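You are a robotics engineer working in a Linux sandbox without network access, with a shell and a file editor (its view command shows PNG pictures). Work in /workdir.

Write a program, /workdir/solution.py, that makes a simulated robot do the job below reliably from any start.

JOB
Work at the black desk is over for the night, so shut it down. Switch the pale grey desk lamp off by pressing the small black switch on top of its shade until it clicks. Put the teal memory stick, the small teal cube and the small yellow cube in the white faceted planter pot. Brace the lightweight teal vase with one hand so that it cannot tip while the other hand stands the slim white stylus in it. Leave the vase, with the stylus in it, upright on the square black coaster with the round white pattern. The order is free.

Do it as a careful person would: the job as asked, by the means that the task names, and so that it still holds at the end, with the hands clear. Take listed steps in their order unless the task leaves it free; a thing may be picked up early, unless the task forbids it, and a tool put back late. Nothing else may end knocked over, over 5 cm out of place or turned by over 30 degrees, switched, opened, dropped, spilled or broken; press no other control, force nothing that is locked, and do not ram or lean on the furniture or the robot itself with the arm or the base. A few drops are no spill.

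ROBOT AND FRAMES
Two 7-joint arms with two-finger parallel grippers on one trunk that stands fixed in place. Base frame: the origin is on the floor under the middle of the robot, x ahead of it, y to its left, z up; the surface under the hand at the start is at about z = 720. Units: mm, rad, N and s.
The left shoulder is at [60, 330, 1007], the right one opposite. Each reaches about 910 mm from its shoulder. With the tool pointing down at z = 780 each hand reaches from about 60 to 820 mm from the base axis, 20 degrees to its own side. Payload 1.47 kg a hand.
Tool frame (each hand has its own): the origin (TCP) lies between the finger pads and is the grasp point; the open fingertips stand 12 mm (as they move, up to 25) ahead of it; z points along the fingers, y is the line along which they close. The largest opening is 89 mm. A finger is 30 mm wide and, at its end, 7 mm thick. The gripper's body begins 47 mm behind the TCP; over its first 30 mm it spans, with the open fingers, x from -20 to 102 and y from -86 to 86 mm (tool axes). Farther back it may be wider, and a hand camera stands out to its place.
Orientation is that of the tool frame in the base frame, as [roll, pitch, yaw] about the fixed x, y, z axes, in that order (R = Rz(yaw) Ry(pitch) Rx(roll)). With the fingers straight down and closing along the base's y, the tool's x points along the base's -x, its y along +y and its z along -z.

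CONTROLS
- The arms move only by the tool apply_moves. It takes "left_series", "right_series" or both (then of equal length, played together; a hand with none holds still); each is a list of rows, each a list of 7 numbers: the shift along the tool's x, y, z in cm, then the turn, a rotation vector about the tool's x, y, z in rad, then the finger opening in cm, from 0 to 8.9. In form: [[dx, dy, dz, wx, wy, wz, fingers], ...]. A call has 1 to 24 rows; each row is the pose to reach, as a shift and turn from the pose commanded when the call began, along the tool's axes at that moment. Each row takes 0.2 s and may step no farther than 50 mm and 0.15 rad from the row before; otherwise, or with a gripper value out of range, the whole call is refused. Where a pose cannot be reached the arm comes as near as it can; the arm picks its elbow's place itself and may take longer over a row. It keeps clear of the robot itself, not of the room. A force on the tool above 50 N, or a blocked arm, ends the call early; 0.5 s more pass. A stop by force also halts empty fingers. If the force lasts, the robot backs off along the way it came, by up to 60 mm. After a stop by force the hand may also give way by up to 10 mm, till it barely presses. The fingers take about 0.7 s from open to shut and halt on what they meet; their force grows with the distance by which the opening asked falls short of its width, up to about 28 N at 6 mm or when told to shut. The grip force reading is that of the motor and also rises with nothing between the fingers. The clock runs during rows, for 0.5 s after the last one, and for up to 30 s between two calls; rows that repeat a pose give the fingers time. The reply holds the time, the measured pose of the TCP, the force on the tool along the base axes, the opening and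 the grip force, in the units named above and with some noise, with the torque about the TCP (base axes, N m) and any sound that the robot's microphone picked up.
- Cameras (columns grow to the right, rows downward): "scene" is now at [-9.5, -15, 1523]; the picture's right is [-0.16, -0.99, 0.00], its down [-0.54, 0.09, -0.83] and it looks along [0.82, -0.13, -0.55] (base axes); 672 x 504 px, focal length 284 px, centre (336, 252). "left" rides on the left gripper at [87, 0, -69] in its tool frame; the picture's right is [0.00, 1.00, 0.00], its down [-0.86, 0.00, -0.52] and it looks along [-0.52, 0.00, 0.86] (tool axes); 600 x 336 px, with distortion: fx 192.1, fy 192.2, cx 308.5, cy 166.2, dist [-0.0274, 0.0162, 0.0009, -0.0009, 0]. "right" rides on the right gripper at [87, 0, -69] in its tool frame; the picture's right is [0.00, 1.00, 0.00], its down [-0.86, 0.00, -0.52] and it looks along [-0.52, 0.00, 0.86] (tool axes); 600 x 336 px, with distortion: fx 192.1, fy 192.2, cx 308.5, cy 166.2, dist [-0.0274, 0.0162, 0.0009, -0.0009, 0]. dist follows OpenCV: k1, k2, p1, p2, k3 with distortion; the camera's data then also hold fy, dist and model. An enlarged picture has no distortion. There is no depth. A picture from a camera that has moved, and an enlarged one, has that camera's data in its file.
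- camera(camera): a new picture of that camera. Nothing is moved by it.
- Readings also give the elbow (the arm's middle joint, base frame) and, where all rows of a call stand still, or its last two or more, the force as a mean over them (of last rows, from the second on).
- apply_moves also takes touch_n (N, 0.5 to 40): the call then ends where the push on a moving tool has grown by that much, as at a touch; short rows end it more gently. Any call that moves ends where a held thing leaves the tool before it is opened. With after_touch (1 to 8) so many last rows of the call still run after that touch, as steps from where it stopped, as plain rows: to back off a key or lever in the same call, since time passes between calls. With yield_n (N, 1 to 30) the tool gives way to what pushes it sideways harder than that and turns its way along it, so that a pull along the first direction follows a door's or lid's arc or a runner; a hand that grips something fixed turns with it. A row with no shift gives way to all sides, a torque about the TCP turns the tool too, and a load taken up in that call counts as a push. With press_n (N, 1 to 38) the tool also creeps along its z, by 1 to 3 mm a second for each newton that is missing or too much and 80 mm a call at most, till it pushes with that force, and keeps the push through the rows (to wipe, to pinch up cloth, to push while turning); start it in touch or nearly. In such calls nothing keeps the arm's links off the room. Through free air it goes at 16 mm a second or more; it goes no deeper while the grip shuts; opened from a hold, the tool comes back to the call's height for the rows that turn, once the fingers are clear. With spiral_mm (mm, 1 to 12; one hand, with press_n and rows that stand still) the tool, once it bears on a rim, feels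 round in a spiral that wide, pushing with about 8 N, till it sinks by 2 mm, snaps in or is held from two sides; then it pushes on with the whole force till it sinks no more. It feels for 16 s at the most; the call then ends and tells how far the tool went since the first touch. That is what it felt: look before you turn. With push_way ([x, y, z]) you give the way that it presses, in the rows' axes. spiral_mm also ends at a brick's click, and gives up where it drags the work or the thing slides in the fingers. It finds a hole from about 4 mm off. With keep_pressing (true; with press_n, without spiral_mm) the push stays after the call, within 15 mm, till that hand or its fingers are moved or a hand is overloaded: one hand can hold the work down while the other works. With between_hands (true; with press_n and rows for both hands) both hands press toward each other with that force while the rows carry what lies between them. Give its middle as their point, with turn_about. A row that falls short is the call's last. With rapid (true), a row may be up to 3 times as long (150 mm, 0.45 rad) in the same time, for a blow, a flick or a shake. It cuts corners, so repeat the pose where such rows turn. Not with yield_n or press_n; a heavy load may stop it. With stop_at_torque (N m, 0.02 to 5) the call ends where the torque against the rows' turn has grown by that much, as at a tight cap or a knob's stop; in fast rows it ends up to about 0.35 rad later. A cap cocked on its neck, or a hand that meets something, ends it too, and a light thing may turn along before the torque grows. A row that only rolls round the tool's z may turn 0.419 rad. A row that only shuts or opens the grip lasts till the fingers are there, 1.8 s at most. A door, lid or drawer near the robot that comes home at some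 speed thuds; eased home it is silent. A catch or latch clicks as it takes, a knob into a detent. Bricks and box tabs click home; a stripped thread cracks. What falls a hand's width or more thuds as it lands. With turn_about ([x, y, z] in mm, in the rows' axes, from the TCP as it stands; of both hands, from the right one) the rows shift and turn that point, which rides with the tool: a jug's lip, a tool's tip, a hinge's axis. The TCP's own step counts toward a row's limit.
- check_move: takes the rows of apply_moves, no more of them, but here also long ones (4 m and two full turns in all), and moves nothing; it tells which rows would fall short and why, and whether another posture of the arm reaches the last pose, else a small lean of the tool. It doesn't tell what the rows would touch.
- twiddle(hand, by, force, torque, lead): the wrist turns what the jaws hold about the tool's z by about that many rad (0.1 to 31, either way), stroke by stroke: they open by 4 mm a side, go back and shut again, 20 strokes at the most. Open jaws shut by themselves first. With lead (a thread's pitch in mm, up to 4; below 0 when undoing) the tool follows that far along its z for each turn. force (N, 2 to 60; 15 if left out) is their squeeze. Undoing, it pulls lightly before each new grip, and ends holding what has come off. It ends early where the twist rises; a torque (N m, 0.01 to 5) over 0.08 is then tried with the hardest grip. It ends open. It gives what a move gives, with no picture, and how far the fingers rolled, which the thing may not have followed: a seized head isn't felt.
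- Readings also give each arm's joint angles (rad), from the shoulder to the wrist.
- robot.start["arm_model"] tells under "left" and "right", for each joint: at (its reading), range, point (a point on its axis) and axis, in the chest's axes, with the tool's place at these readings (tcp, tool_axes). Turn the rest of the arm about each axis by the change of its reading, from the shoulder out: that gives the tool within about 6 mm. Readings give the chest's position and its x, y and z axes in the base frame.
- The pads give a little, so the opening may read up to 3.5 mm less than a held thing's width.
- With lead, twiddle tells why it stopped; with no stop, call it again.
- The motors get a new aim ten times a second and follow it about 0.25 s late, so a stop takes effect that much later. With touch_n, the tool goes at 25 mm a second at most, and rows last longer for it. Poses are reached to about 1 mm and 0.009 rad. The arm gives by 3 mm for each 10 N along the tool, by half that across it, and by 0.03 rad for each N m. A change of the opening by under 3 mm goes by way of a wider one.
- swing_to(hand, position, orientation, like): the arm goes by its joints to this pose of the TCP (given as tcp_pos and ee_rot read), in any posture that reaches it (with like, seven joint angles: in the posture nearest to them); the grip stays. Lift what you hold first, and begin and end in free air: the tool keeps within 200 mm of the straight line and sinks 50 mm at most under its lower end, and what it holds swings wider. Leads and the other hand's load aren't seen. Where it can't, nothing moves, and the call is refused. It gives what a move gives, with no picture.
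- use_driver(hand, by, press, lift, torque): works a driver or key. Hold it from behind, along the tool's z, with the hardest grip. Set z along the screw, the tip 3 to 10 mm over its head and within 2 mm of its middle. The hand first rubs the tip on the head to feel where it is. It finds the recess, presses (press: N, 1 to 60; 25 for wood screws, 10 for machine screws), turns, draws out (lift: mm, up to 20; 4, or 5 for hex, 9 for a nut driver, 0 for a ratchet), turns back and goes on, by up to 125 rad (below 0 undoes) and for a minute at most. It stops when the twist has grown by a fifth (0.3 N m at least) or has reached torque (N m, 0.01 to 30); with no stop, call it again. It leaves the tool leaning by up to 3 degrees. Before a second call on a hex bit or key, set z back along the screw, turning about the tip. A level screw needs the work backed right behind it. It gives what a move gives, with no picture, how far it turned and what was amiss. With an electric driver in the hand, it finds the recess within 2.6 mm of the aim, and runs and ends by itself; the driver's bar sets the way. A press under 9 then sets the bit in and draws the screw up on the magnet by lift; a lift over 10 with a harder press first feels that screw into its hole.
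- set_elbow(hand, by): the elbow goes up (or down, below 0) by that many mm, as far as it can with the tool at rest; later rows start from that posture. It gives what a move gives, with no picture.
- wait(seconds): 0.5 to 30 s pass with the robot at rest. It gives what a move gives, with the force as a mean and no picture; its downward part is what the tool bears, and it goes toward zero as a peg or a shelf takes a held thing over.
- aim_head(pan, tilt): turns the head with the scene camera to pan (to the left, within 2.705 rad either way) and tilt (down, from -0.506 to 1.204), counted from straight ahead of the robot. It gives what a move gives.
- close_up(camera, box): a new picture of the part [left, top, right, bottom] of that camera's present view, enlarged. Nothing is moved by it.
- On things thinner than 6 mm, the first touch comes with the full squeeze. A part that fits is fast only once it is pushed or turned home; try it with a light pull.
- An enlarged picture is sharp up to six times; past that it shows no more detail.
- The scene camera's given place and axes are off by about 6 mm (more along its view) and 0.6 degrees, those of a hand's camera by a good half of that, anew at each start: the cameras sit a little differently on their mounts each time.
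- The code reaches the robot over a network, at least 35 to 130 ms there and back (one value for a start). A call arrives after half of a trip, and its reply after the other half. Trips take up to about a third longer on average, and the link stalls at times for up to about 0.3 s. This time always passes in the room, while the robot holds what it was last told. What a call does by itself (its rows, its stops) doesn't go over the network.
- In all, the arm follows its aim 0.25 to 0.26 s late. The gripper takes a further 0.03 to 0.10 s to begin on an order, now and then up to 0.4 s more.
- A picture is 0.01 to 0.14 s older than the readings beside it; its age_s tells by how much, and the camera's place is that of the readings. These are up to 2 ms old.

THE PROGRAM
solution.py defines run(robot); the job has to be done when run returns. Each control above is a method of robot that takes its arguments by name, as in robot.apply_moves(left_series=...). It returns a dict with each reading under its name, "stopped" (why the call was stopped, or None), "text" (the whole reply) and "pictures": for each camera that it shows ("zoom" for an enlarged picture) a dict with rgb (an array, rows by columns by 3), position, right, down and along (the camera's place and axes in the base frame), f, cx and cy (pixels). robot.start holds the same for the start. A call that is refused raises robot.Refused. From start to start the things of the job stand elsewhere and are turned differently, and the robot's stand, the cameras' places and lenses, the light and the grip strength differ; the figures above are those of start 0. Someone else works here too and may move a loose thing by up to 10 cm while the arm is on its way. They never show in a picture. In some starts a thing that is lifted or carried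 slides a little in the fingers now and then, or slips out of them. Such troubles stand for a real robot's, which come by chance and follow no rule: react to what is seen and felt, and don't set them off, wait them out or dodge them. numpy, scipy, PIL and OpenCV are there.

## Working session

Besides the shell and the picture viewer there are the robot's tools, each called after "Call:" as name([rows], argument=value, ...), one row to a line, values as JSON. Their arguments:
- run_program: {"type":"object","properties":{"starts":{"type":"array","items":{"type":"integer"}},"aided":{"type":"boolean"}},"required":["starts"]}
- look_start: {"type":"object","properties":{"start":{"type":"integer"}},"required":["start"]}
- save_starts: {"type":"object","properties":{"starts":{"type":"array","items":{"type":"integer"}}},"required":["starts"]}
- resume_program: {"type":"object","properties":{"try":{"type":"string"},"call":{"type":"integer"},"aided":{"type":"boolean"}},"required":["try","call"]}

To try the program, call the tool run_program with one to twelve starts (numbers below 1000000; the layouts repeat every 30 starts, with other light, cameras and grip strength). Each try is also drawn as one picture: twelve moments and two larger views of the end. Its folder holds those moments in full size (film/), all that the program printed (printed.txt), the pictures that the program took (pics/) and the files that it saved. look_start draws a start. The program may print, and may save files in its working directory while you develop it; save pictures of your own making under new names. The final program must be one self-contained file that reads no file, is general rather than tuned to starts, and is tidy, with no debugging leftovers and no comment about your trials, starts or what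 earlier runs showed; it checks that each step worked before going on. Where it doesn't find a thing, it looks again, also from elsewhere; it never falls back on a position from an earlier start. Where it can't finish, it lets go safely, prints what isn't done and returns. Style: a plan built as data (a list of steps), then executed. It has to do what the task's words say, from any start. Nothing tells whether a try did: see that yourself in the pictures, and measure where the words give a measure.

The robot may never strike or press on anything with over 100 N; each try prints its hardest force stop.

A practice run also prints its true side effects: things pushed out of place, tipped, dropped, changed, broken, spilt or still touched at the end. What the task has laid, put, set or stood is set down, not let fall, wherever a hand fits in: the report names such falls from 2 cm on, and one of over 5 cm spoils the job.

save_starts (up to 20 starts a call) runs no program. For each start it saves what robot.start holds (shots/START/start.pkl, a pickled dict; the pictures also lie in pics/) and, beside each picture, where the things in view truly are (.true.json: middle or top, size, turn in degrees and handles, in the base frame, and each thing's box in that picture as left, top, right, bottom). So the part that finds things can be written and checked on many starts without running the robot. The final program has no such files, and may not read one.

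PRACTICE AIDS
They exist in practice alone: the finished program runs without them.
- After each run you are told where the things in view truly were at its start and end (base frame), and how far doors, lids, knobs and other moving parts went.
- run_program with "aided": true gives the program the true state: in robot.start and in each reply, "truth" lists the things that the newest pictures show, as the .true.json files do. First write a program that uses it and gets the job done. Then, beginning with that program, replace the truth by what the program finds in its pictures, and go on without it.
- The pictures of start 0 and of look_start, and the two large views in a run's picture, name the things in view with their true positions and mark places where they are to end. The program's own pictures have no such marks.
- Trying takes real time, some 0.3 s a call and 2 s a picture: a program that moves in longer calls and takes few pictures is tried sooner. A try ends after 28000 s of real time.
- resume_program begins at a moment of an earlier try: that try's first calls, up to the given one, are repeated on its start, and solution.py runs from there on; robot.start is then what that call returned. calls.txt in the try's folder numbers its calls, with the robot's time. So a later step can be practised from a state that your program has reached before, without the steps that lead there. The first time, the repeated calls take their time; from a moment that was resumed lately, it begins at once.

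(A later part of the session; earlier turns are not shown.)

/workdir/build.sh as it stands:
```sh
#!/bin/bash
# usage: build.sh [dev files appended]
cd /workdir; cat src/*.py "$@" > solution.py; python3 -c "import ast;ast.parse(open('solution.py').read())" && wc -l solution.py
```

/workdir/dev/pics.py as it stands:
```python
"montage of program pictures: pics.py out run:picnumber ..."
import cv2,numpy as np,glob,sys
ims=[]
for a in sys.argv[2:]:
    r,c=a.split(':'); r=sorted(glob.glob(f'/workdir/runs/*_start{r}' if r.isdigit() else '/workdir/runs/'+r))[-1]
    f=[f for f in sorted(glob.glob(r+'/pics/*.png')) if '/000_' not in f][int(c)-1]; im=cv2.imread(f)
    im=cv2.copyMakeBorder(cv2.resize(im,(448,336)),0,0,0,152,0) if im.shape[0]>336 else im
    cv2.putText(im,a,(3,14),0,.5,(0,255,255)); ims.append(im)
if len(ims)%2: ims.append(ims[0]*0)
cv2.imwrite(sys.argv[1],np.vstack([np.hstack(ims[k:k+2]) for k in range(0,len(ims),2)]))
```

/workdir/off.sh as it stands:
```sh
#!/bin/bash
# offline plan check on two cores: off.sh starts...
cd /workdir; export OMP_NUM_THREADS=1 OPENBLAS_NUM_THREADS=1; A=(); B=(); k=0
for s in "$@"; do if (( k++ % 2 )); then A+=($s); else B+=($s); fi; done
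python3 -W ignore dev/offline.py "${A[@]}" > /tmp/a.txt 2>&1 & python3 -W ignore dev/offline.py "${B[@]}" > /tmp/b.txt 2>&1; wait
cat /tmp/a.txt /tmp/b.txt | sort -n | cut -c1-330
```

```bash
cd /workdir && sed -n 1,84p src/55_watcher.py; sed -n 117,400p src/55_watcher.py
```

```text
# ---------------------------------------------------------------- looking

Hold = namedtuple("Hold", "name frame least")
STRAY = 130.0


def silhouette(name, foot, with_stylus=False):
    """Clouds of points whose hulls cover a tall thing in any picture."""
    clouds = [(VASE if name == "vase" else hoops([(0, 30), (33, 44), (PLANTER_HEIGHT, 39)])) * 1.05 + foot]
    return clouds + [hoops([(VASE_HEIGHT, 13), (170, 26)]) + foot] * with_stylus


class Watcher(Body):
    """What the robot learns from its cameras."""

    def __init__(self, robot):
        super().__init__(robot)
        self.held = {hand: None for hand in self.arms}
        self.head = View(robot.start["pictures"]["scene"])
        self.camera_errors = {camera: np.zeros(3) for camera in ("scene", "left", "right")}
        self.lamp_off, self.head_aligned, self.last_coaster = False, False, None
        # Where each thing was expected when a hand's camera last failed to see it.
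        self.missed = {}

    def look(self, hand):
        picture = self.call("camera", camera=hand)["pictures"][hand]
        return View(picture, self.tool(hand)[:3, :3] @ self.camera_errors[hand])

    def look_closely(self, points):
        """An enlarged picture of these points from the head's camera."""
        picture = self.call("close_up", camera="scene", box=self.head.box(points))["pictures"]["zoom"]
        return View(picture, self.camera_errors["scene"])

    def turn_head(self, pan, tilt):
        self.call("aim_head", pan=float(pan), tilt=float(tilt))
        self.head = View(self.call("camera", camera="scene")["pictures"]["scene"])

    def calibrate(self, hand):
        """Learns how far the hand's camera is off from where its picture shows the fingers' screws."""
        if self.width(hand) < WIDE_OPEN - 1:
            self.grip(hand, WIDE_OPEN)
        view, tool = self.look(hand), self.tool(hand)
        guesses = np.mgrid[-9:10:1.5, -9:10:1.5, -12:13:2].reshape(3, -1).T @ view.axes @ tool[:3, :3]
        score, shift = settle(view, FINGER_SCREWS, lambda shifts: tool @ frames_of(0 * shifts, shifts), guesses, (1, 1, 1), 1)
        if score > 0.85:
            self.camera_errors[hand] -= shift

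    # ---- the desk and the lamp

    def place_desk(self, view, middle, radius):
        """Sets the desk's frame by the orange mouse pad; tells whether the picture shows that."""
        score, pad = find_thing(view, "mouse pad", middle, radius, lambda points: points[:, 0] > -200)
        if score < LOOKS["mouse pad"].least:
            return False
        turn = about(UP, wrapped(pad.yaw - PAD_YAW, math.pi))
        self.move_desk(pose(turn, pad.foot - turn @ PAD_PLACE))
        return True

    def move_desk(self, frame):
        self.desk_frame, self.lead = frame, carry(frame, LEAD)

    def get_ready(self):
        self.calibrate("left")
        self.calibrate("right")
        self.find_desk()

    def find_desk(self):
        """Finds the desk, looking round if need be, and leaves the head aimed at the work."""
        pans = [0.0, -0.7, 0.7]
        while not self.place_desk(self.head, (450, 0), 650):
            if not pans:
                raise Setback("the desk is not to be seen")
            self.turn_head(pans.pop(0), 0.75)
        sight = carry(self.desk_frame, WORK_AREA).mean(0) - self.head.position
        self.turn_head(math.atan2(sight[1], sight[0]), math.atan2(-sight[2], math.hypot(*sight[:2])))
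        pad = carry(self.desk_frame, PAD_PLACE)
        self.place_desk(self.look_closely(pad + hoops([(0, 200)])), pad, 50)

    def align_desk(self, switch):
        """Corrects the desk's frame by where the hand's camera has found the switch."""
        self.move_desk(shifted(self.desk_frame, at_height(switch - carry(self.desk_frame, SWITCH_PLACE), 0)))

            solid.middle + corners(*[(-1, 1)] * 3) * solid.half @ solid.rotation.T for solid in solids))

    def seek(self, view, name, middle, radius, avoid=()):
        """Looks for one thing in a picture, not at the places to avoid; gives the match and the thing, or None."""
        def allowed(points):
            return self.in_sight(view, points) & [all(apart(point, other) > 18 for other in avoid) for point in points]

        view = view if name == "vase" else self.less_tall_things(view, but=name)
        score, thing = find_thing(view, name, middle, radius, allowed)
        return score, thing if score >= LOOKS[name].least + 0.12 * (name in self.stowed) else None

    def seek_covered_coaster(self, view, last):
        """Looks for the coaster's border round the vase's foot; at its last place, a little of that is enough."""
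        view, foot = self.less_tall_things(view), self.things["vase"].foot
        score, thing = fit_thing(view, "covered coaster", (*last.foot[:2], last.yaw))
        stayed = apart(thing.foot, last.foot) < 10 and apart(foot, last.foot) < 100
        score, thing = best_fit([((score + 0.3) * stayed, last),
                                 find_thing(view, "covered coaster", foot, 90, lambda points: self.in_sight(view, points))])
        if score >= LOOKS["covered coaster"].least:
            self.things["coaster"] = Thing("coaster", thing.foot, thing.yaw)

    def take_in(self, view, names, middle, radius):
        """Notes where on the desk the picture shows the named things."""
        scores = {}
        for name in (name for name in (*BULKY, "stylus", "yellow cube", "teal cube", "memory stick") if name in names):
            scores[name], thing = self.seek(view, name, middle, radius)
            if thing:
                self.things[name] = thing
            else:
                del scores[name]
        teal = sorted({"teal cube", "memory stick"} & set(scores), key=scores.get)
        if len(teal) == 2 and apart(*(self.things[name].foot for name in teal)) < 18:
            _, self.things[teal[0]] = self.seek(view, teal[0], middle, radius, [self.things[teal[1]].foot])
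            if not self.things[teal[0]]:
                del self.things[teal[0]], scores[teal[0]]
        self.stowed -= set(scores)
        self.offered -= set(scores)

    def overview(self):
        area = carry(self.desk_frame, WORK_AREA)
        return self.look_closely(np.vstack([area, area + UP * VASE_HEIGHT]))

    def survey(self, view):
        """Finds everything on the desk afresh in an overview."""
        self.last_coaster, self.things = self.things.get("coaster", self.last_coaster), {}
        self.take_in(view, KINDS, carry(self.desk_frame, WORK_AREA).mean(0), 310)
        if "vase" in self.things and "coaster" not in self.things and self.last_coaster:
            self.seek_covered_coaster(view, self.last_coaster)
        if "vase" in self.things and "stylus" in self.offered - self.stowed and self.seen_in_vase(view):
            self.stowed.add("stylus")
        self.lead = trace_lead(self.less_all_things(view), carry(self.desk_frame, LEAD), self.desk_frame[:3, 1], 70)

    def align_head(self, overview):
        """Learns how far the head's camera is off, from the things that the right hand's camera sees as well."""
        view = self.look("right")
        fits = [(thing, *self.seek(view, name, thing.foot, 35)) for name, thing in self.things.items()]
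        pairs = [(thing.foot - overview.position, seen.foot - thing.foot) for thing, score, seen in fits if seen and score > 0.7]

        def misses(error):
            return np.concatenate([0.1 * error] + [(error - ray * error[2] / ray[2] - shift)[:2] for ray, shift in pairs])

        error = optimize.least_squares(misses, np.zeros(3), loss="soft_l1", f_scale=1.5).x
        self.camera_errors["scene"] += error
        overview.position += error
        self.survey(overview)
        self.head_aligned = True

    def scan(self, hand, names):
        self.take_in(self.look(hand), names, self.tool(hand)[:3, 3], 260)

    def glance(self, hand, name):
        """Looks for a thing from near by, and notes what else is plainly no longer where it was. Gives it or None."""
        view = self.look(hand)
        held = [hold.name for hold in self.held.values() if hold]
        for other in (other for other in TALL if other in self.things and other not in (name, *held)):
            score, thing = self.seek(view, other, self.things[other].foot, STRAY)
            if score > 0.7 and apart(thing.foot, self.things[other].foot) > 12:
                self.things[other] = thing
        _, thing = self.seek(view, name, self.things[name].foot, STRAY)
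        if not thing and name not in BULKY:
            score, thing = confirm_thing(self.less_tall_things(view), self.things[name])
            thing = thing if score > 0.55 * LOOKS[name].least else None
        self.things[name] = thing or self.things[name]
        if name not in BULKY:
            near = (self.lead[:, 2] < DESK_Z + 12) & (gap_to(self.things[name].solids(), self.lead) < 60)
            self.lead = trace_lead(self.less_all_things(view), self.lead, self.desk_frame[:3, 1], 18, near)
        return thing

    def spot(self, hand, name):
        """Finds a thing again from near by. Where the head has found it anew after a miss, the head is trusted."""
        expected, missed = self.things[name].foot, self.missed.pop(name, None)
        if not self.glance(hand, name) and (missed is None or apart(missed, expected) > 10):
            self.missed[name] = expected
            raise Setback(f"the {name} is not to be seen where it was")
        return self.things[name]

    def seen_in_planter(self, name):
        """Whether the right hand's camera sees the thing's tint in the planter's mouth."""
        view, foot = self.look("right"), self.things["planter"].foot
        inside = foot + hoops(itertools.product((30, 55), range(2, 28, 2)), 24)
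        tint = view.read(view.tint(LOOKS[name].guises[0][0].tint), view.pixels(inside))
        rim = view.read(view.tint(LOOKS[name].guises[0][0].tint), view.pixels(foot + hoops([(PLANTER_HEIGHT, 32)])))
        return np.mean(tint > np.nanmedian(rim) + 0.8) > 0.12

    # ---- the stylus at the vase

    def sight_mouth(self, view):
        """Where the middle of the vase's mouth is."""
        guesses = [(*self.things["vase"].foot[:2] + shift, 0, 1) for shift in np.mgrid[-12:13:4, -12:13:4].reshape(2, -1).T]
        score, (x, y, _, _) = settle(view, [VASE_MOUTH], standing_frames, guesses, (1, 1, 0, 0.02), 3)
        return at_height((x, y) if score > 0.4 else self.things["vase"].foot, DESK_Z + VASE_HEIGHT)

    def sight_stylus(self, tip, down):
        """The vase's mouth, and the held stylus's tip and direction in the right tool's frame, by the left camera."""
        view, tool = self.look("left"), self.tool("right")
        grip = tip - down * ((tip - tip_reach(2 * STYLUS_RADIUS) * UP) @ down)

        def frames(settings):
            """From rows of the stylus's tilt in the fingers, its length below them, and a shift across them."""
            turns = Rotation.from_rotvec(settings[:, :1] * (0, 1, 0))
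            upright = Rotation.from_matrix(rod(down, 0 * down, 1).rotation)
            return tool @ frames_of((turns * upright).as_rotvec(), grip + turns.apply(down) * settings[:, 1:2]
                                    + turns.apply(np.cross(down, (0, 1, 0))) * settings[:, 2:])

        guesses = list(itertools.product(np.arange(-0.4, 0.41, 0.02), math.dist(tip, grip) + np.arange(-15, 21, 5), [0]))
        score, settings = best_fit(settle(view, marks, frames, guesses, (0.007, 1, 1), 3) for marks in STYLUS_ENDS)
        if score > 0.62:
            end = np.linalg.inv(tool) @ frames(settings[None])[0]
            tip, down = end[:3, 3], -end[:3, 2]
        return self.sight_mouth(view), tip, down

    def seen_in_vase(self, view):
        """Whether the picture shows the end of the stylus standing out of the vase's mouth."""
        foot = self.things["vase"].foot

        def frames(settings):
            """From rows of where the stylus passes the mouth and how it leans."""
            leans = unit(np.column_stack([np.clip(settings[:, 2:], -0.35, 0.35), np.ones(len(settings))]))
            mouths = foot + np.column_stack([np.clip(settings[:, :2], -14, 14), np.full(len(settings), VASE_HEIGHT)])
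            return frames_of(np.cross(UP, leans), mouths + 45 * leans) @ np.diag([1, -1, -1, 1])

        guesses = list(itertools.product(*[range(-12, 13, 4)] * 2, *[(-0.25, -0.12, 0, 0.12, 0.25)] * 2))
        return settle(view, STYLUS_ENDS[1], frames, guesses, (1, 1, 0.03, 0.03), 3)[0] > 0.6
```

```bash
cd /workdir && for s in 152 158; do grep -n -B7 -A6 "not to be seen in the vase" runs/019_start$s/log.txt | sed 's/q=\[[^]]*\]//' | cut -c1-200; done; cat src/45_finding.py
```

```text
156-  [106] t=304.9 (0+12s) apply r13 [363.2, -138.7, 867.0] F=[0.6, -0.3, -0.6] w=8.1  stopped in row 9 (right hand): the force on the tool changed by as much as was asked; the commanded pose now l 
157-  [107] t=305.9 (0+6s) apply r1 [363.1, -138.8, 867.0] F=[-0.08, -0.12, 0.1] w=28.5   
158-  [108] t=307.7 (0+8s) apply r3 [330.6, -139.2, 879.2] F=[0.8, 0.2, 0.3] w=28.5   
159-  [109] t=308.8 (0+4s) apply l1 [388.6, -135.3, 816.4] F=[0.1, 0.0, 0.55] w=88.8   
160-  [110] t=310.6 (0+7s) apply l6 [375.4, -62.6, 831.3] F=[0.5, 0.5, -0.5] w=88.8   
161-  [111] camera left pic 28
162-    >> seen_in_vase (np.False_, [])
163:Setback: the stylus is not to be seen in the vase.
164-== recover
165-  [112] t=312.1 (0+6s) apply r1 [330.7, -139.1, 879.2] F=[0.11, -0.16, -0.11] w=88.7   
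166-  [113] t=314.0 (0+7s) apply r6 [264.2, -140.0, 917.8] F=[-0.5, -0.1, -0.7] w=88.7   
167-  [114] t=314.8 (0+3s) apply l1 [375.5, -63.1, 831.3] F=[-0.16, 0.03, -0.08] w=88.8   
168-  [115] t=316.5 (0+6s) apply l5 [362.0, 4.6, 845.2] F=[-0.8, 0.3, 1.0] w=88.8   
169-== park left
150-  [102] t=284.9 (0+12s) apply r13 [417.3, -168.5, 870.2] F=[0.5, 0.1, 1.4] w=8.5  stopped in row 11 (right hand): the force on the tool changed by as much as was asked; the commanded pose now  
151-  [103] t=285.9 (0+5s) apply r1 [417.3, -168.5, 870.1] F=[0.04, 0.16, 0.09] w=28.7   
152-  [104] t=287.3 (0+6s) apply r3 [382.9, -168.8, 877.3] F=[-1.1, 0.2, 0.7] w=28.7   
153-  [105] t=288.5 (0+4s) apply l1 [440.2, -166.3, 814.0] F=[-0.07, -0.08, 0.13] w=88.6   
154-  [106] t=290.1 (0+5s) apply l5 [427.7, -94.2, 830.1] F=[0.1, 0.4, 0.0] w=88.6   
155-  [107] camera left pic 27
156-    >> seen_in_vase (np.False_, [])
157:Setback: the stylus is not to be seen in the vase.
158-== recover
159-  [108] t=291.5 (0+2s) apply r1 [383.0, -169.2, 877.1] F=[0.04, 0.07, 0.03] w=89.3   
160-  [109] t=292.5 (0+2s) apply r2 [355.6, -169.8, 883.4] F=[-0.8, -0.7, 0.0] w=89.3   
161-  [110] t=293.2 (0+2s) apply l1 [427.7, -94.4, 829.8] F=[-0.25, 0.18, 0.12] w=88.6   
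162-  [111] t=294.6 (0+3s) apply l3 [422.5, -67.4, 851.3] F=[-1.0, 0.3, -0.6] w=88.6   
163-== park left


# ---------------------------------------------------------------- how things look

def corners(x, y, z):
    return np.array(list(itertools.product(x, y, z)), float)


def hoops(profile, sides=20):
    """The corners of a turned shape, from its (height, radius) pairs."""
    return np.array([r * heading(2 * math.pi * k / sides) + z * UP for z, r in profile for k in range(sides)])


def rounded(half_x, half_y, radius, z):
    return (corners((radius - half_x, half_x - radius), (radius - half_y, half_y - radius), (z,))[:, None]
            + hoops([(0, radius)], 12)).reshape(-1, 3)


def slab(level, length, width, half):
    """The blob that lies within `half` of a rectangle with these half sides."""
    off = lambda along, across: np.hypot(np.maximum(np.abs(along) - length, 0), np.maximum(np.abs(across) - width, 0))
    return Blob(level, math.hypot(length, width), half, off, np.arange(0, 180, min(57 * half / length, 15)) if length else [0])


def off_ring(along, across, radius):
    return np.abs(np.hypot(along, across) - radius)


def off_coaster_pattern(along, across):
    return np.minimum(off_ring(along, across, 27.9), np.abs(np.maximum(np.abs(along), np.abs(across)) - 42.6))


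# A mark is the outline of some corners: a patch of its tint, a hole in it, or a thin line of it.
Mark = namedtuple("Mark", "form tint corners weight", defaults=[1.0])
# A blob is a thing's rough plan at some level: what lies within `half` of a figure that reaches so far from its
# middle. off(along, across) is the distance from the figure, and `yaws` are the figure's turns to try (degrees).
Blob = namedtuple("Blob", "level reach half off yaws")
# `turns` are the yaws to try, `slack` how far the blob may lie from the thing, and `least` the match that counts
# as found. `guises` holds the marks for each way that the thing may lie.
Look = namedtuple("Look", "blob turns slack least guises")

CUBE = corners((-11, 11), (-11, 11), (0, CUBE_EDGE))
VASE = hoops(VASE_PROFILE)
PLANTER = hoops([(0, 28.5), (33, 44), (PLANTER_HEIGHT, 38.8)], 7)
STYLUS = hoops([(-STYLUS_HALF, 1), (15 - STYLUS_HALF, STYLUS_RADIUS), (STYLUS_HALF, STYLUS_RADIUS)], 8)[:, ::-1]
# The pointed and the blunt end of the stylus, each from its tip along z.
STYLUS_ENDS = [[Mark("patch", "white", hoops([(0, tip), (taper, STYLUS_RADIUS), (45, STYLUS_RADIUS)], 8))]
               for tip, taper in ((1, 15), (3.5, 1.5))]
SWITCH_MARKS = [Mark("hole", "light", corners((-4.5, 4.5), (-4.5, 4.5), (0, 4)) @ rod(0 * UP, SWITCH_AXIS, 1).rotation.T)]
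# The sunk screws at the pivots of the wide open fingers, in the tool frame.
FINGER_SCREWS = [Mark("patch", "black", hoops([(0, 4.8)], 16)[:, ::-1] + (13.3, y, -33.7)) for y in (-56.1, 56.1)]
STICK_GUISES = [[Mark("patch", "teal", corners((-26.5 * end, 14.2 * end), *body)),
                 Mark("patch", "white", corners((14.2 * end, 26.5 * end), *plug), 0.4)]
                for body, plug in ((((-9.2, 9.2), (2, 5)), ((-5.5, 5.5), (2, 6))), (((-4, 4), (2, 17)), ((-2, 2), (3, 15))))
                for end in (1, -1)]
VASE_MOUTH = Mark("hole", "light", hoops([(VASE_HEIGHT, 12.7)]), 0.5)
COASTER_RING = Mark("line", "white", hoops([(COASTER_HEIGHT, 27.9)], 32))
COASTER_BORDER = Mark("line", "white", rounded(42.6, 42.6, 6.5, COASTER_HEIGHT))
COASTER_BLOB = Blob(COASTER_HEIGHT, 60, 1.5, off_coaster_pattern, range(0, 90, 3))
LOOKS = {
    "planter": Look(Blob(PLANTER_HEIGHT, 35, 3, lambda u, v: off_ring(u, v, 35), [0.0]), range(0, 50, 10), 6, 0.55, [[
        Mark("patch", "white", PLANTER), Mark("line", "white", hoops([(PLANTER_HEIGHT, 36.8)], 7))]]),
    "vase": Look(slab(50, 0, 0, 42), (0,), 12, 0.5, [[Mark("patch", "teal", VASE), VASE_MOUTH]]),
    "coaster": Look(COASTER_BLOB, (-1, 0, 1), 3, 0.42, [[COASTER_RING, COASTER_BORDER]]),
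    "covered coaster": Look(COASTER_BLOB, (-1, 0, 1), 4, 0.45, [[COASTER_BORDER]]),
    "teal cube": Look(slab(11, 0, 0, 10), range(0, 90, 15), 5, 0.6, [[Mark("patch", "teal", CUBE)]]),
    "yellow cube": Look(slab(11, 0, 0, 10), range(0, 90, 15), 5, 0.5,
                        [[Mark("patch", "yellow", CUBE)], [Mark("patch", "yellow", CUBE[1::2]), Mark("patch", "orange", CUBE, 1.5)]]),
    "memory stick": Look(slab(4, 12, 0, 7), (-10, 0, 10), 8, 0.6, STICK_GUISES),
    "stylus": Look(slab(4, 78, 0, 3.5), (-1, 0, 1), 4, 0.75,
                   [[Mark("patch", "white", STYLUS * (end, 1, 1) + STYLUS_RADIUS * UP)] for end in (1, -1)]),
    "mouse pad": Look(slab(2, 102, 75, 20), (-5, 0, 5), 16, 0.7, [[Mark("patch", "orange", rounded(122.5, 95, 12, 2))]]),
}


# ---------------------------------------------------------------- finding things

COMPASS = np.array([heading(angle)[:2] for angle in np.radians(np.arange(1, 360, 7.5))])


def outlines(pixels, count=64):
    """Points spread evenly round the hull of each set of pixels (n, m, 2), and the outward normals there."""
    rows = np.arange(len(pixels))[:, None]
    hull = pixels[rows, (pixels @ COMPASS.T).argmax(1)]
    hull = np.concatenate([hull, hull[:, :1]], axis=1)
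    along = np.cumsum(np.linalg.norm(np.diff(hull, axis=1, prepend=hull[:, :1]), axis=2) + 1e-6, axis=1)
    along = (along / along[:, -1:] + 2 * rows).ravel()
    points, ahead = (np.stack([np.interp((np.arange(count) + share) / count + 2 * rows, along, hull[..., k].ravel())
                               for k in (0, 1)], axis=-1) for share in (0.49, 0.51))
    return points, unit(ahead - points + 1e-12)[..., ::-1] * (1, -1)


def match(view, marks, frames, reach=1.5):
    """How well the marks fit the picture, up to 1, at each of the frames; `reach` is the fit's slack in pixels."""
    total = 0.0
    for form, tint, points, weight in marks:
        on, outward = outlines(view.pixels(points @ frames[:, :3, :3].transpose(0, 2, 1) + frames[:, None, :3, 3]))
        layer, step = view.tint(tint, reach / 2), outward * (reach + (form == "line"))
        inner, outer = view.read(layer, on - step), view.read(layer, on + step)
        if form == "line":
            contrast = 1.5 * (view.read(layer, on) - np.maximum(inner, outer) / 2 - (inner + outer) / 4)
        else:
            contrast = inner - outer if form == "patch" else outer - inner
        seen = np.mean(np.isfinite(contrast), axis=1)
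        total += weight * np.nansum(np.tanh(contrast), axis=1) / contrast.shape[1] / np.maximum(0.3 + 0.7 * seen, 0.6)
    return total / sum(mark.weight for mark in marks)


def settle(view, marks, frames_at, guesses, steps, slack):
    """Slides the marks from the best of the guesses to where they fit best; gives the match and the settings.

    frames_at turns rows of settings into frames; `steps` are the settings' changes for about a millimetre."""
    guesses = np.array(guesses, float)
    moves = np.array(list(itertools.product(*[(0, -step, step) if step else (0,) for step in steps])))
    scale = view.scale(frames_at(guesses)[0, :3, 3])
    stride = slack / 2
    guesses = guesses[np.argsort(-match(view, marks, frames_at(guesses), max(round(slack * scale / 2), 1.5)))[:6]]
    tries = (guesses[:, None] + stride * moves).reshape(-1, len(steps))
    for _ in range(40):
        reach = max(round(stride * scale * 1.5) / 1.5, 1.5)
        scores = match(view, marks, frames_at(tries), reach)
        if scores.argmax() == 0:
            if stride < 0.3:
                break
            stride /= 2
        tries = tries[scores.argmax()] + stride * moves
    return scores.max(), tries[0]


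def best_fit(fits):
    return max(fits, key=lambda fit: fit[0], default=(0.0, None))


def frames_of(turns, places):
    """A frame for each row of rotation vectors and of places."""
    frames = np.tile(np.eye(4), (len(places), 1, 1))
    frames[:, :3, :3], frames[:, :3, 3] = Rotation.from_rotvec(turns).as_matrix(), places
    return frames


def standing_frames(settings):
    """Frames on the desk from rows of x, y, yaw and seeming size, which takes up a camera's error along its view."""
    frames = frames_of(settings[:, 2:3] * UP, settings[:, :3] * (1, 1, 0) + DESK_Z * UP)
    frames[:, :3, :3] *= np.clip(settings[:, 3], 0.93, 1.07)[:, None, None]
    return frames


def blob_places(view, look, middle, radius, allowed, count=4):
    """The likeliest places (x, y, yaw) of a thing within so far of `middle`, by its rough plan."""
    level, reach, half, off_figure, yaws = look.blob
    cell, rim = max(half / 5, 1.5), max(half / 2, 4)
    extent = math.ceil((reach + half + 1.5 * rim) / cell)
    offsets = np.arange(-extent - radius // cell, extent + radius // cell + 1) * cell
    plan = at_height(middle, DESK_Z + level) + np.stack(np.meshgrid(offsets, offsets, [0], indexing="ij"), axis=-1)[:, :, 0]
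    layer = view.read(view.tint(look.guises[0][0].tint), view.pixels(plan))
    if np.isnan(layer).all():
        return []
    layer = np.nan_to_num(layer, nan=np.nanpercentile(layer, 30)).astype(np.float32)
    u, v = np.mgrid[-extent:extent + 1, -extent:extent + 1] * cell
    yaws, responses = np.radians(yaws), []
    for yaw in yaws:
        off = off_figure(u * math.cos(yaw) + v * math.sin(yaw), v * math.cos(yaw) - u * math.sin(yaw))
        inner, outer = off <= half, np.abs(off - half - rim) <= rim / 2
        responses.append(cv2.filter2D(layer, -1, (inner / inner.sum() - outer / outer.sum()).astype(np.float32)))
    best = np.max(responses, axis=0)[extent:-extent, extent:-extent]
    i, j = np.nonzero(best == ndimage.maximum_filter(best, size=int((half + 10) / cell) * 2 + 1))
    order = np.argsort(-best[i, j])[:60]
    i, j = i[order] + extent, j[order] + extent
    good = allowed(plan[i, j])
    return [(*plan[a, b, :2], yaws[np.argmax([one[a, b] for one in responses])]) for a, b in zip(i[good], j[good])][:count]


def dimness(view, points):
    """How much darker the picture is at the points than at its palest; this tells the grey lead from the stylus."""
    layer = view.tint("white")
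    values = view.read(layer, view.pixels(points))
    return max(np.percentile(layer, 97) - np.nanmedian(values), 0) if np.isfinite(values).any() else 0.0


def fit_thing(view, name, place):
    """Fits a thing's marks near a rough place (x, y, yaw); gives the match and the thing."""
    look = LOOKS[name]
    guesses = [(*place[:2], place[2] + radians(turn), 1.0) for turn in look.turns]
    steps = (1, 1, (len(look.turns) > 1) / np.abs(look.guises[0][-1].corners[:, 0]).max(), 0.012 * (name in BULKY))
    score, (x, y, yaw, _) = best_fit(settle(view, marks, standing_frames, guesses, steps, look.slack) for marks in look.guises)
    thing = Thing(name, (x, y, DESK_Z), yaw)
    if name == "stylus":
        score -= 0.3 * dimness(view, carry(thing.frame, beads(STYLUS_RADIUS, (-60, 0, 5), (60, 0, 5))[:, :3]))
    return score, thing


def find_thing(view, name, middle, radius, allowed):
    """The best fit of a thing within so far of `middle`, at places that are allowed; gives the match and the thing."""
    return best_fit(fit_thing(view, name, place) for place in blob_places(view, LOOKS[name], middle, radius, allowed))


def confirm_thing(view, last):
    """The best fit of a thing within a few millimetres of its last place; gives the match and the thing."""
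    shifts = np.mgrid[-8:9:2, -8:9:2].reshape(2, -1).T
    frames = standing_frames(np.array([(*last.foot[:2] + shift, last.yaw, 1) for shift in shifts]))
    scores = np.max([match(view, marks, frames) for marks in LOOKS[last.name].guises], axis=0) - np.hypot(*shifts.T) / 150
    return scores.max(), Thing(last.name, frames[scores.argmax(), :3, 3], last.yaw)


def trace_lead(view, lead, across, slack, watched=True):
    """The lead's points, moved sideways to the smooth course on which the picture shows a thin line.

    Points that are not `watched` are not looked for and only follow the others."""
    shifts = np.arange(-slack, slack + 1.0)
    points = lead[:, None] + shifts[:, None] * across
    pixels, layer = view.pixels(points), view.tint("light", 0.4)
    step = view.pixels(points + across) - pixels
    side = unit(step) * np.clip(3.5 * np.linalg.norm(step, axis=2, keepdims=True), 2.5, 9)
    on, left, right = (view.read(layer, pixels + k * side) for k in (0, -1, 1))
    line = np.maximum(on - np.maximum(left, right), (np.minimum(left, right) - on) / 1.5)
    costs = 0.003 * np.abs(shifts) - np.nan_to_num(np.tanh(3 * np.maximum(line, 0))) * np.reshape(watched, (-1, 1))
    total, origins = costs[-1] + np.abs(shifts) / 10, []
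    for row in costs[-2::-1]:
        choices = total + 0.025 * (shifts[:, None] - shifts) ** 2
        origins.append(choices.argmin(1))
        total = row + choices.min(1)
    course = [total.argmin()]
    for origin in origins[::-1]:
        course.append(origin[course[-1]])
    return points[np.arange(len(lead)), course]
```

```bash
cd /workdir && python3 dev/pics.py /tmp/a.png 152:28 158:27 && cat src/40_view.py
```

```text
# ---------------------------------------------------------------- pictures

# How strongly a pixel has each tint; a step of one is a clear difference.
TINTS = {
    "teal": lambda r, g, b: 7 * (np.minimum(g, b) - r) / (np.maximum(g, b) + 40),
    "yellow": lambda r, g, b: 7 * np.maximum(np.minimum(2 * g - r - b, 2 * (r - b)), 0) / (r + 40),
    "orange": lambda r, g, b: 6 * (r - b) / (r + 40),
    "white": lambda r, g, b: 4 * np.log(np.minimum(np.minimum(r, g), b) + 25),
    "light": lambda r, g, b: 4 * np.log((r + g + b) / 3 + 25),
    "black": lambda r, g, b: -6 * np.log((r + g + b) / 3 + 5),
}


class View:
    """A picture, freed of distortion, with its camera's data; `offset` corrects the camera's place."""

    def __init__(self, picture, offset=0.0):
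        self.rgb = np.asarray(picture["rgb"], np.float32)
        self.position = np.array(picture["position"], float) + offset
        self.axes = np.array([picture["right"], picture["down"], picture["along"]], float)
        self.focal = np.array([picture["f"], picture.get("fy", picture["f"])])
        self.centre = np.array([picture["cx"], picture["cy"]]) - 0.5
        self.size = np.array(self.rgb.shape[1::-1])
        self.shown = np.ones(self.rgb.shape[:2], np.float32)
        self.tints = {}
        if picture.get("dist") is not None:
            lens = np.array([[self.focal[0], 0, self.centre[0]], [0, self.focal[1], self.centre[1]], [0, 0, 1]])
            self.rgb, self.shown = (cv2.undistort(layer, lens, np.array(picture["dist"], float))
                                    for layer in (self.rgb, self.shown))

    def pixels(self, points):
        local = (np.asarray(points, float) - self.position) @ self.axes.T
        return local[..., :2] / np.maximum(local[..., 2:], 1) * self.focal + self.centre

    def ray(self, pixel):
        return unit(np.append((pixel - self.centre) / self.focal, 1) @ self.axes)

    def scale(self, point):
        """Pixels to the millimetre at a point."""
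        return self.focal[0] / max((point - self.position) @ self.axes[2], 30)

    def box(self, points):
        """The part of the picture that holds the points, as close_up takes it."""
        pixels = self.pixels(points)
        corners = np.clip([np.floor(pixels.min(0)), np.ceil(pixels.max(0))], 0, self.size)
        return [int(value) for value in corners.ravel()]

    def tint(self, name, blur=0.7):
        if (name, blur) not in self.tints:
            plain = TINTS[name](*np.moveaxis(cv2.GaussianBlur(self.rgb, (0, 0), 0.5), -1, 0))
            self.tints[name, blur] = cv2.GaussianBlur(plain, (0, 0), blur)
        return self.tints[name, blur]

    def read(self, layer, pixels):
        """A layer's values at these pixels; NaN where the picture does not show them."""
        where = np.clip(pixels, -9, 9999).reshape(-1, pixels.shape[-2], 2).astype(np.float32)
        values, shown = (cv2.remap(one, where, None, cv2.INTER_LINEAR) for one in (layer, self.shown))
        return np.where(shown > 0.99, values, np.nan).reshape(pixels.shape[:-1])

    def without(self, *clouds):
        """The same view, less what the hull of each cloud of points covers."""
        view = copy.copy(self)
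        view.shown = self.shown.copy()
        for cloud in clouds:
            hull = cv2.convexHull(np.clip(self.pixels(cloud), -9999, 9999).round().astype(np.int32))
            cv2.fillConvexPoly(view.shown, hull, 0.0)
        return view


def meeting_point(sightings):
    """Where two of the sight lines (origin, direction) meet at a fair angle, or None."""
    for (a, u), (b, v) in itertools.combinations(sightings[::-1], 2):
        if u @ v < math.cos(radians(18)):
            s, t = np.linalg.lstsq(np.column_stack([u, -v]), b - a, rcond=None)[0]
            if math.dist(a + s * u, b + t * v) < 4:
                return (a + s * u + b + t * v) / 2
    return None
```

View /tmp/a.png

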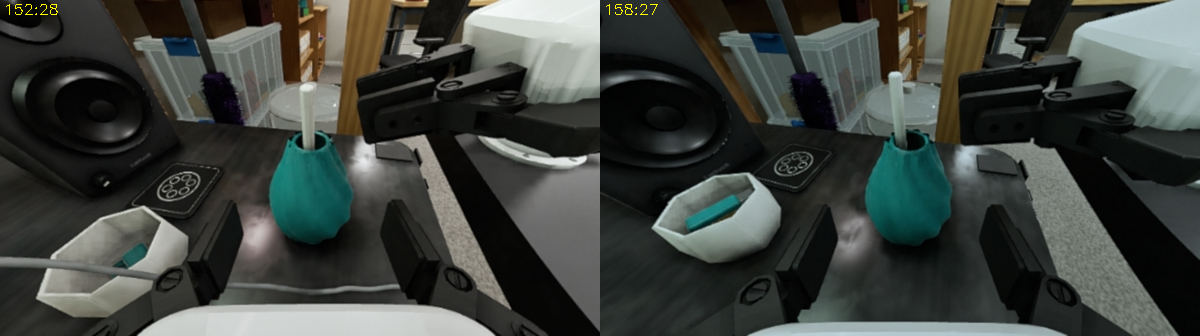

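```bash
cd /workdir && ./build.sh dev/p_log.py dev/p_truth.py && cp solution.py /tmp/sol_off.py; ./build.sh dev/p_log.py dev/p_cmp.py; SOL=/tmp/sol_off.py ./off.sh 0 3 9 19 2>&1 | tail -20; ./build.sh dev/p_log.py dev/p_cmp.py
```

```text
2097 solution.py
2069 solution.py
0 ok sim 194 cpu 77 calls 124 swings 0 {'drag': 0.0, 'gap': 16.9, 'lead': 15.9, 'strain': 0.3} short 0 ['[ 510. -110.  720.]'] []
3 ok sim 165 cpu 67 calls 108 swings 0 {'drag': 0.0, 'gap': 15.3, 'lead': 11.9, 'strain': 0.5} short 0 [] []
9 ok sim 182 cpu 75 calls 122 swings 0 {'drag': 0.0, 'gap': 11.1, 'lead': 16.8, 'strain': 0.2} short 0 ['[320. -60. 720.]'] []
19 ok sim 220 cpu 87 calls 130 swings 0 {'drag': 10.2, 'gap': 10.8, 'lead': -10.3, 'strain': 0.1} short 0 ['[ 335. -185.  720.]'] []
2069 solution.py
```

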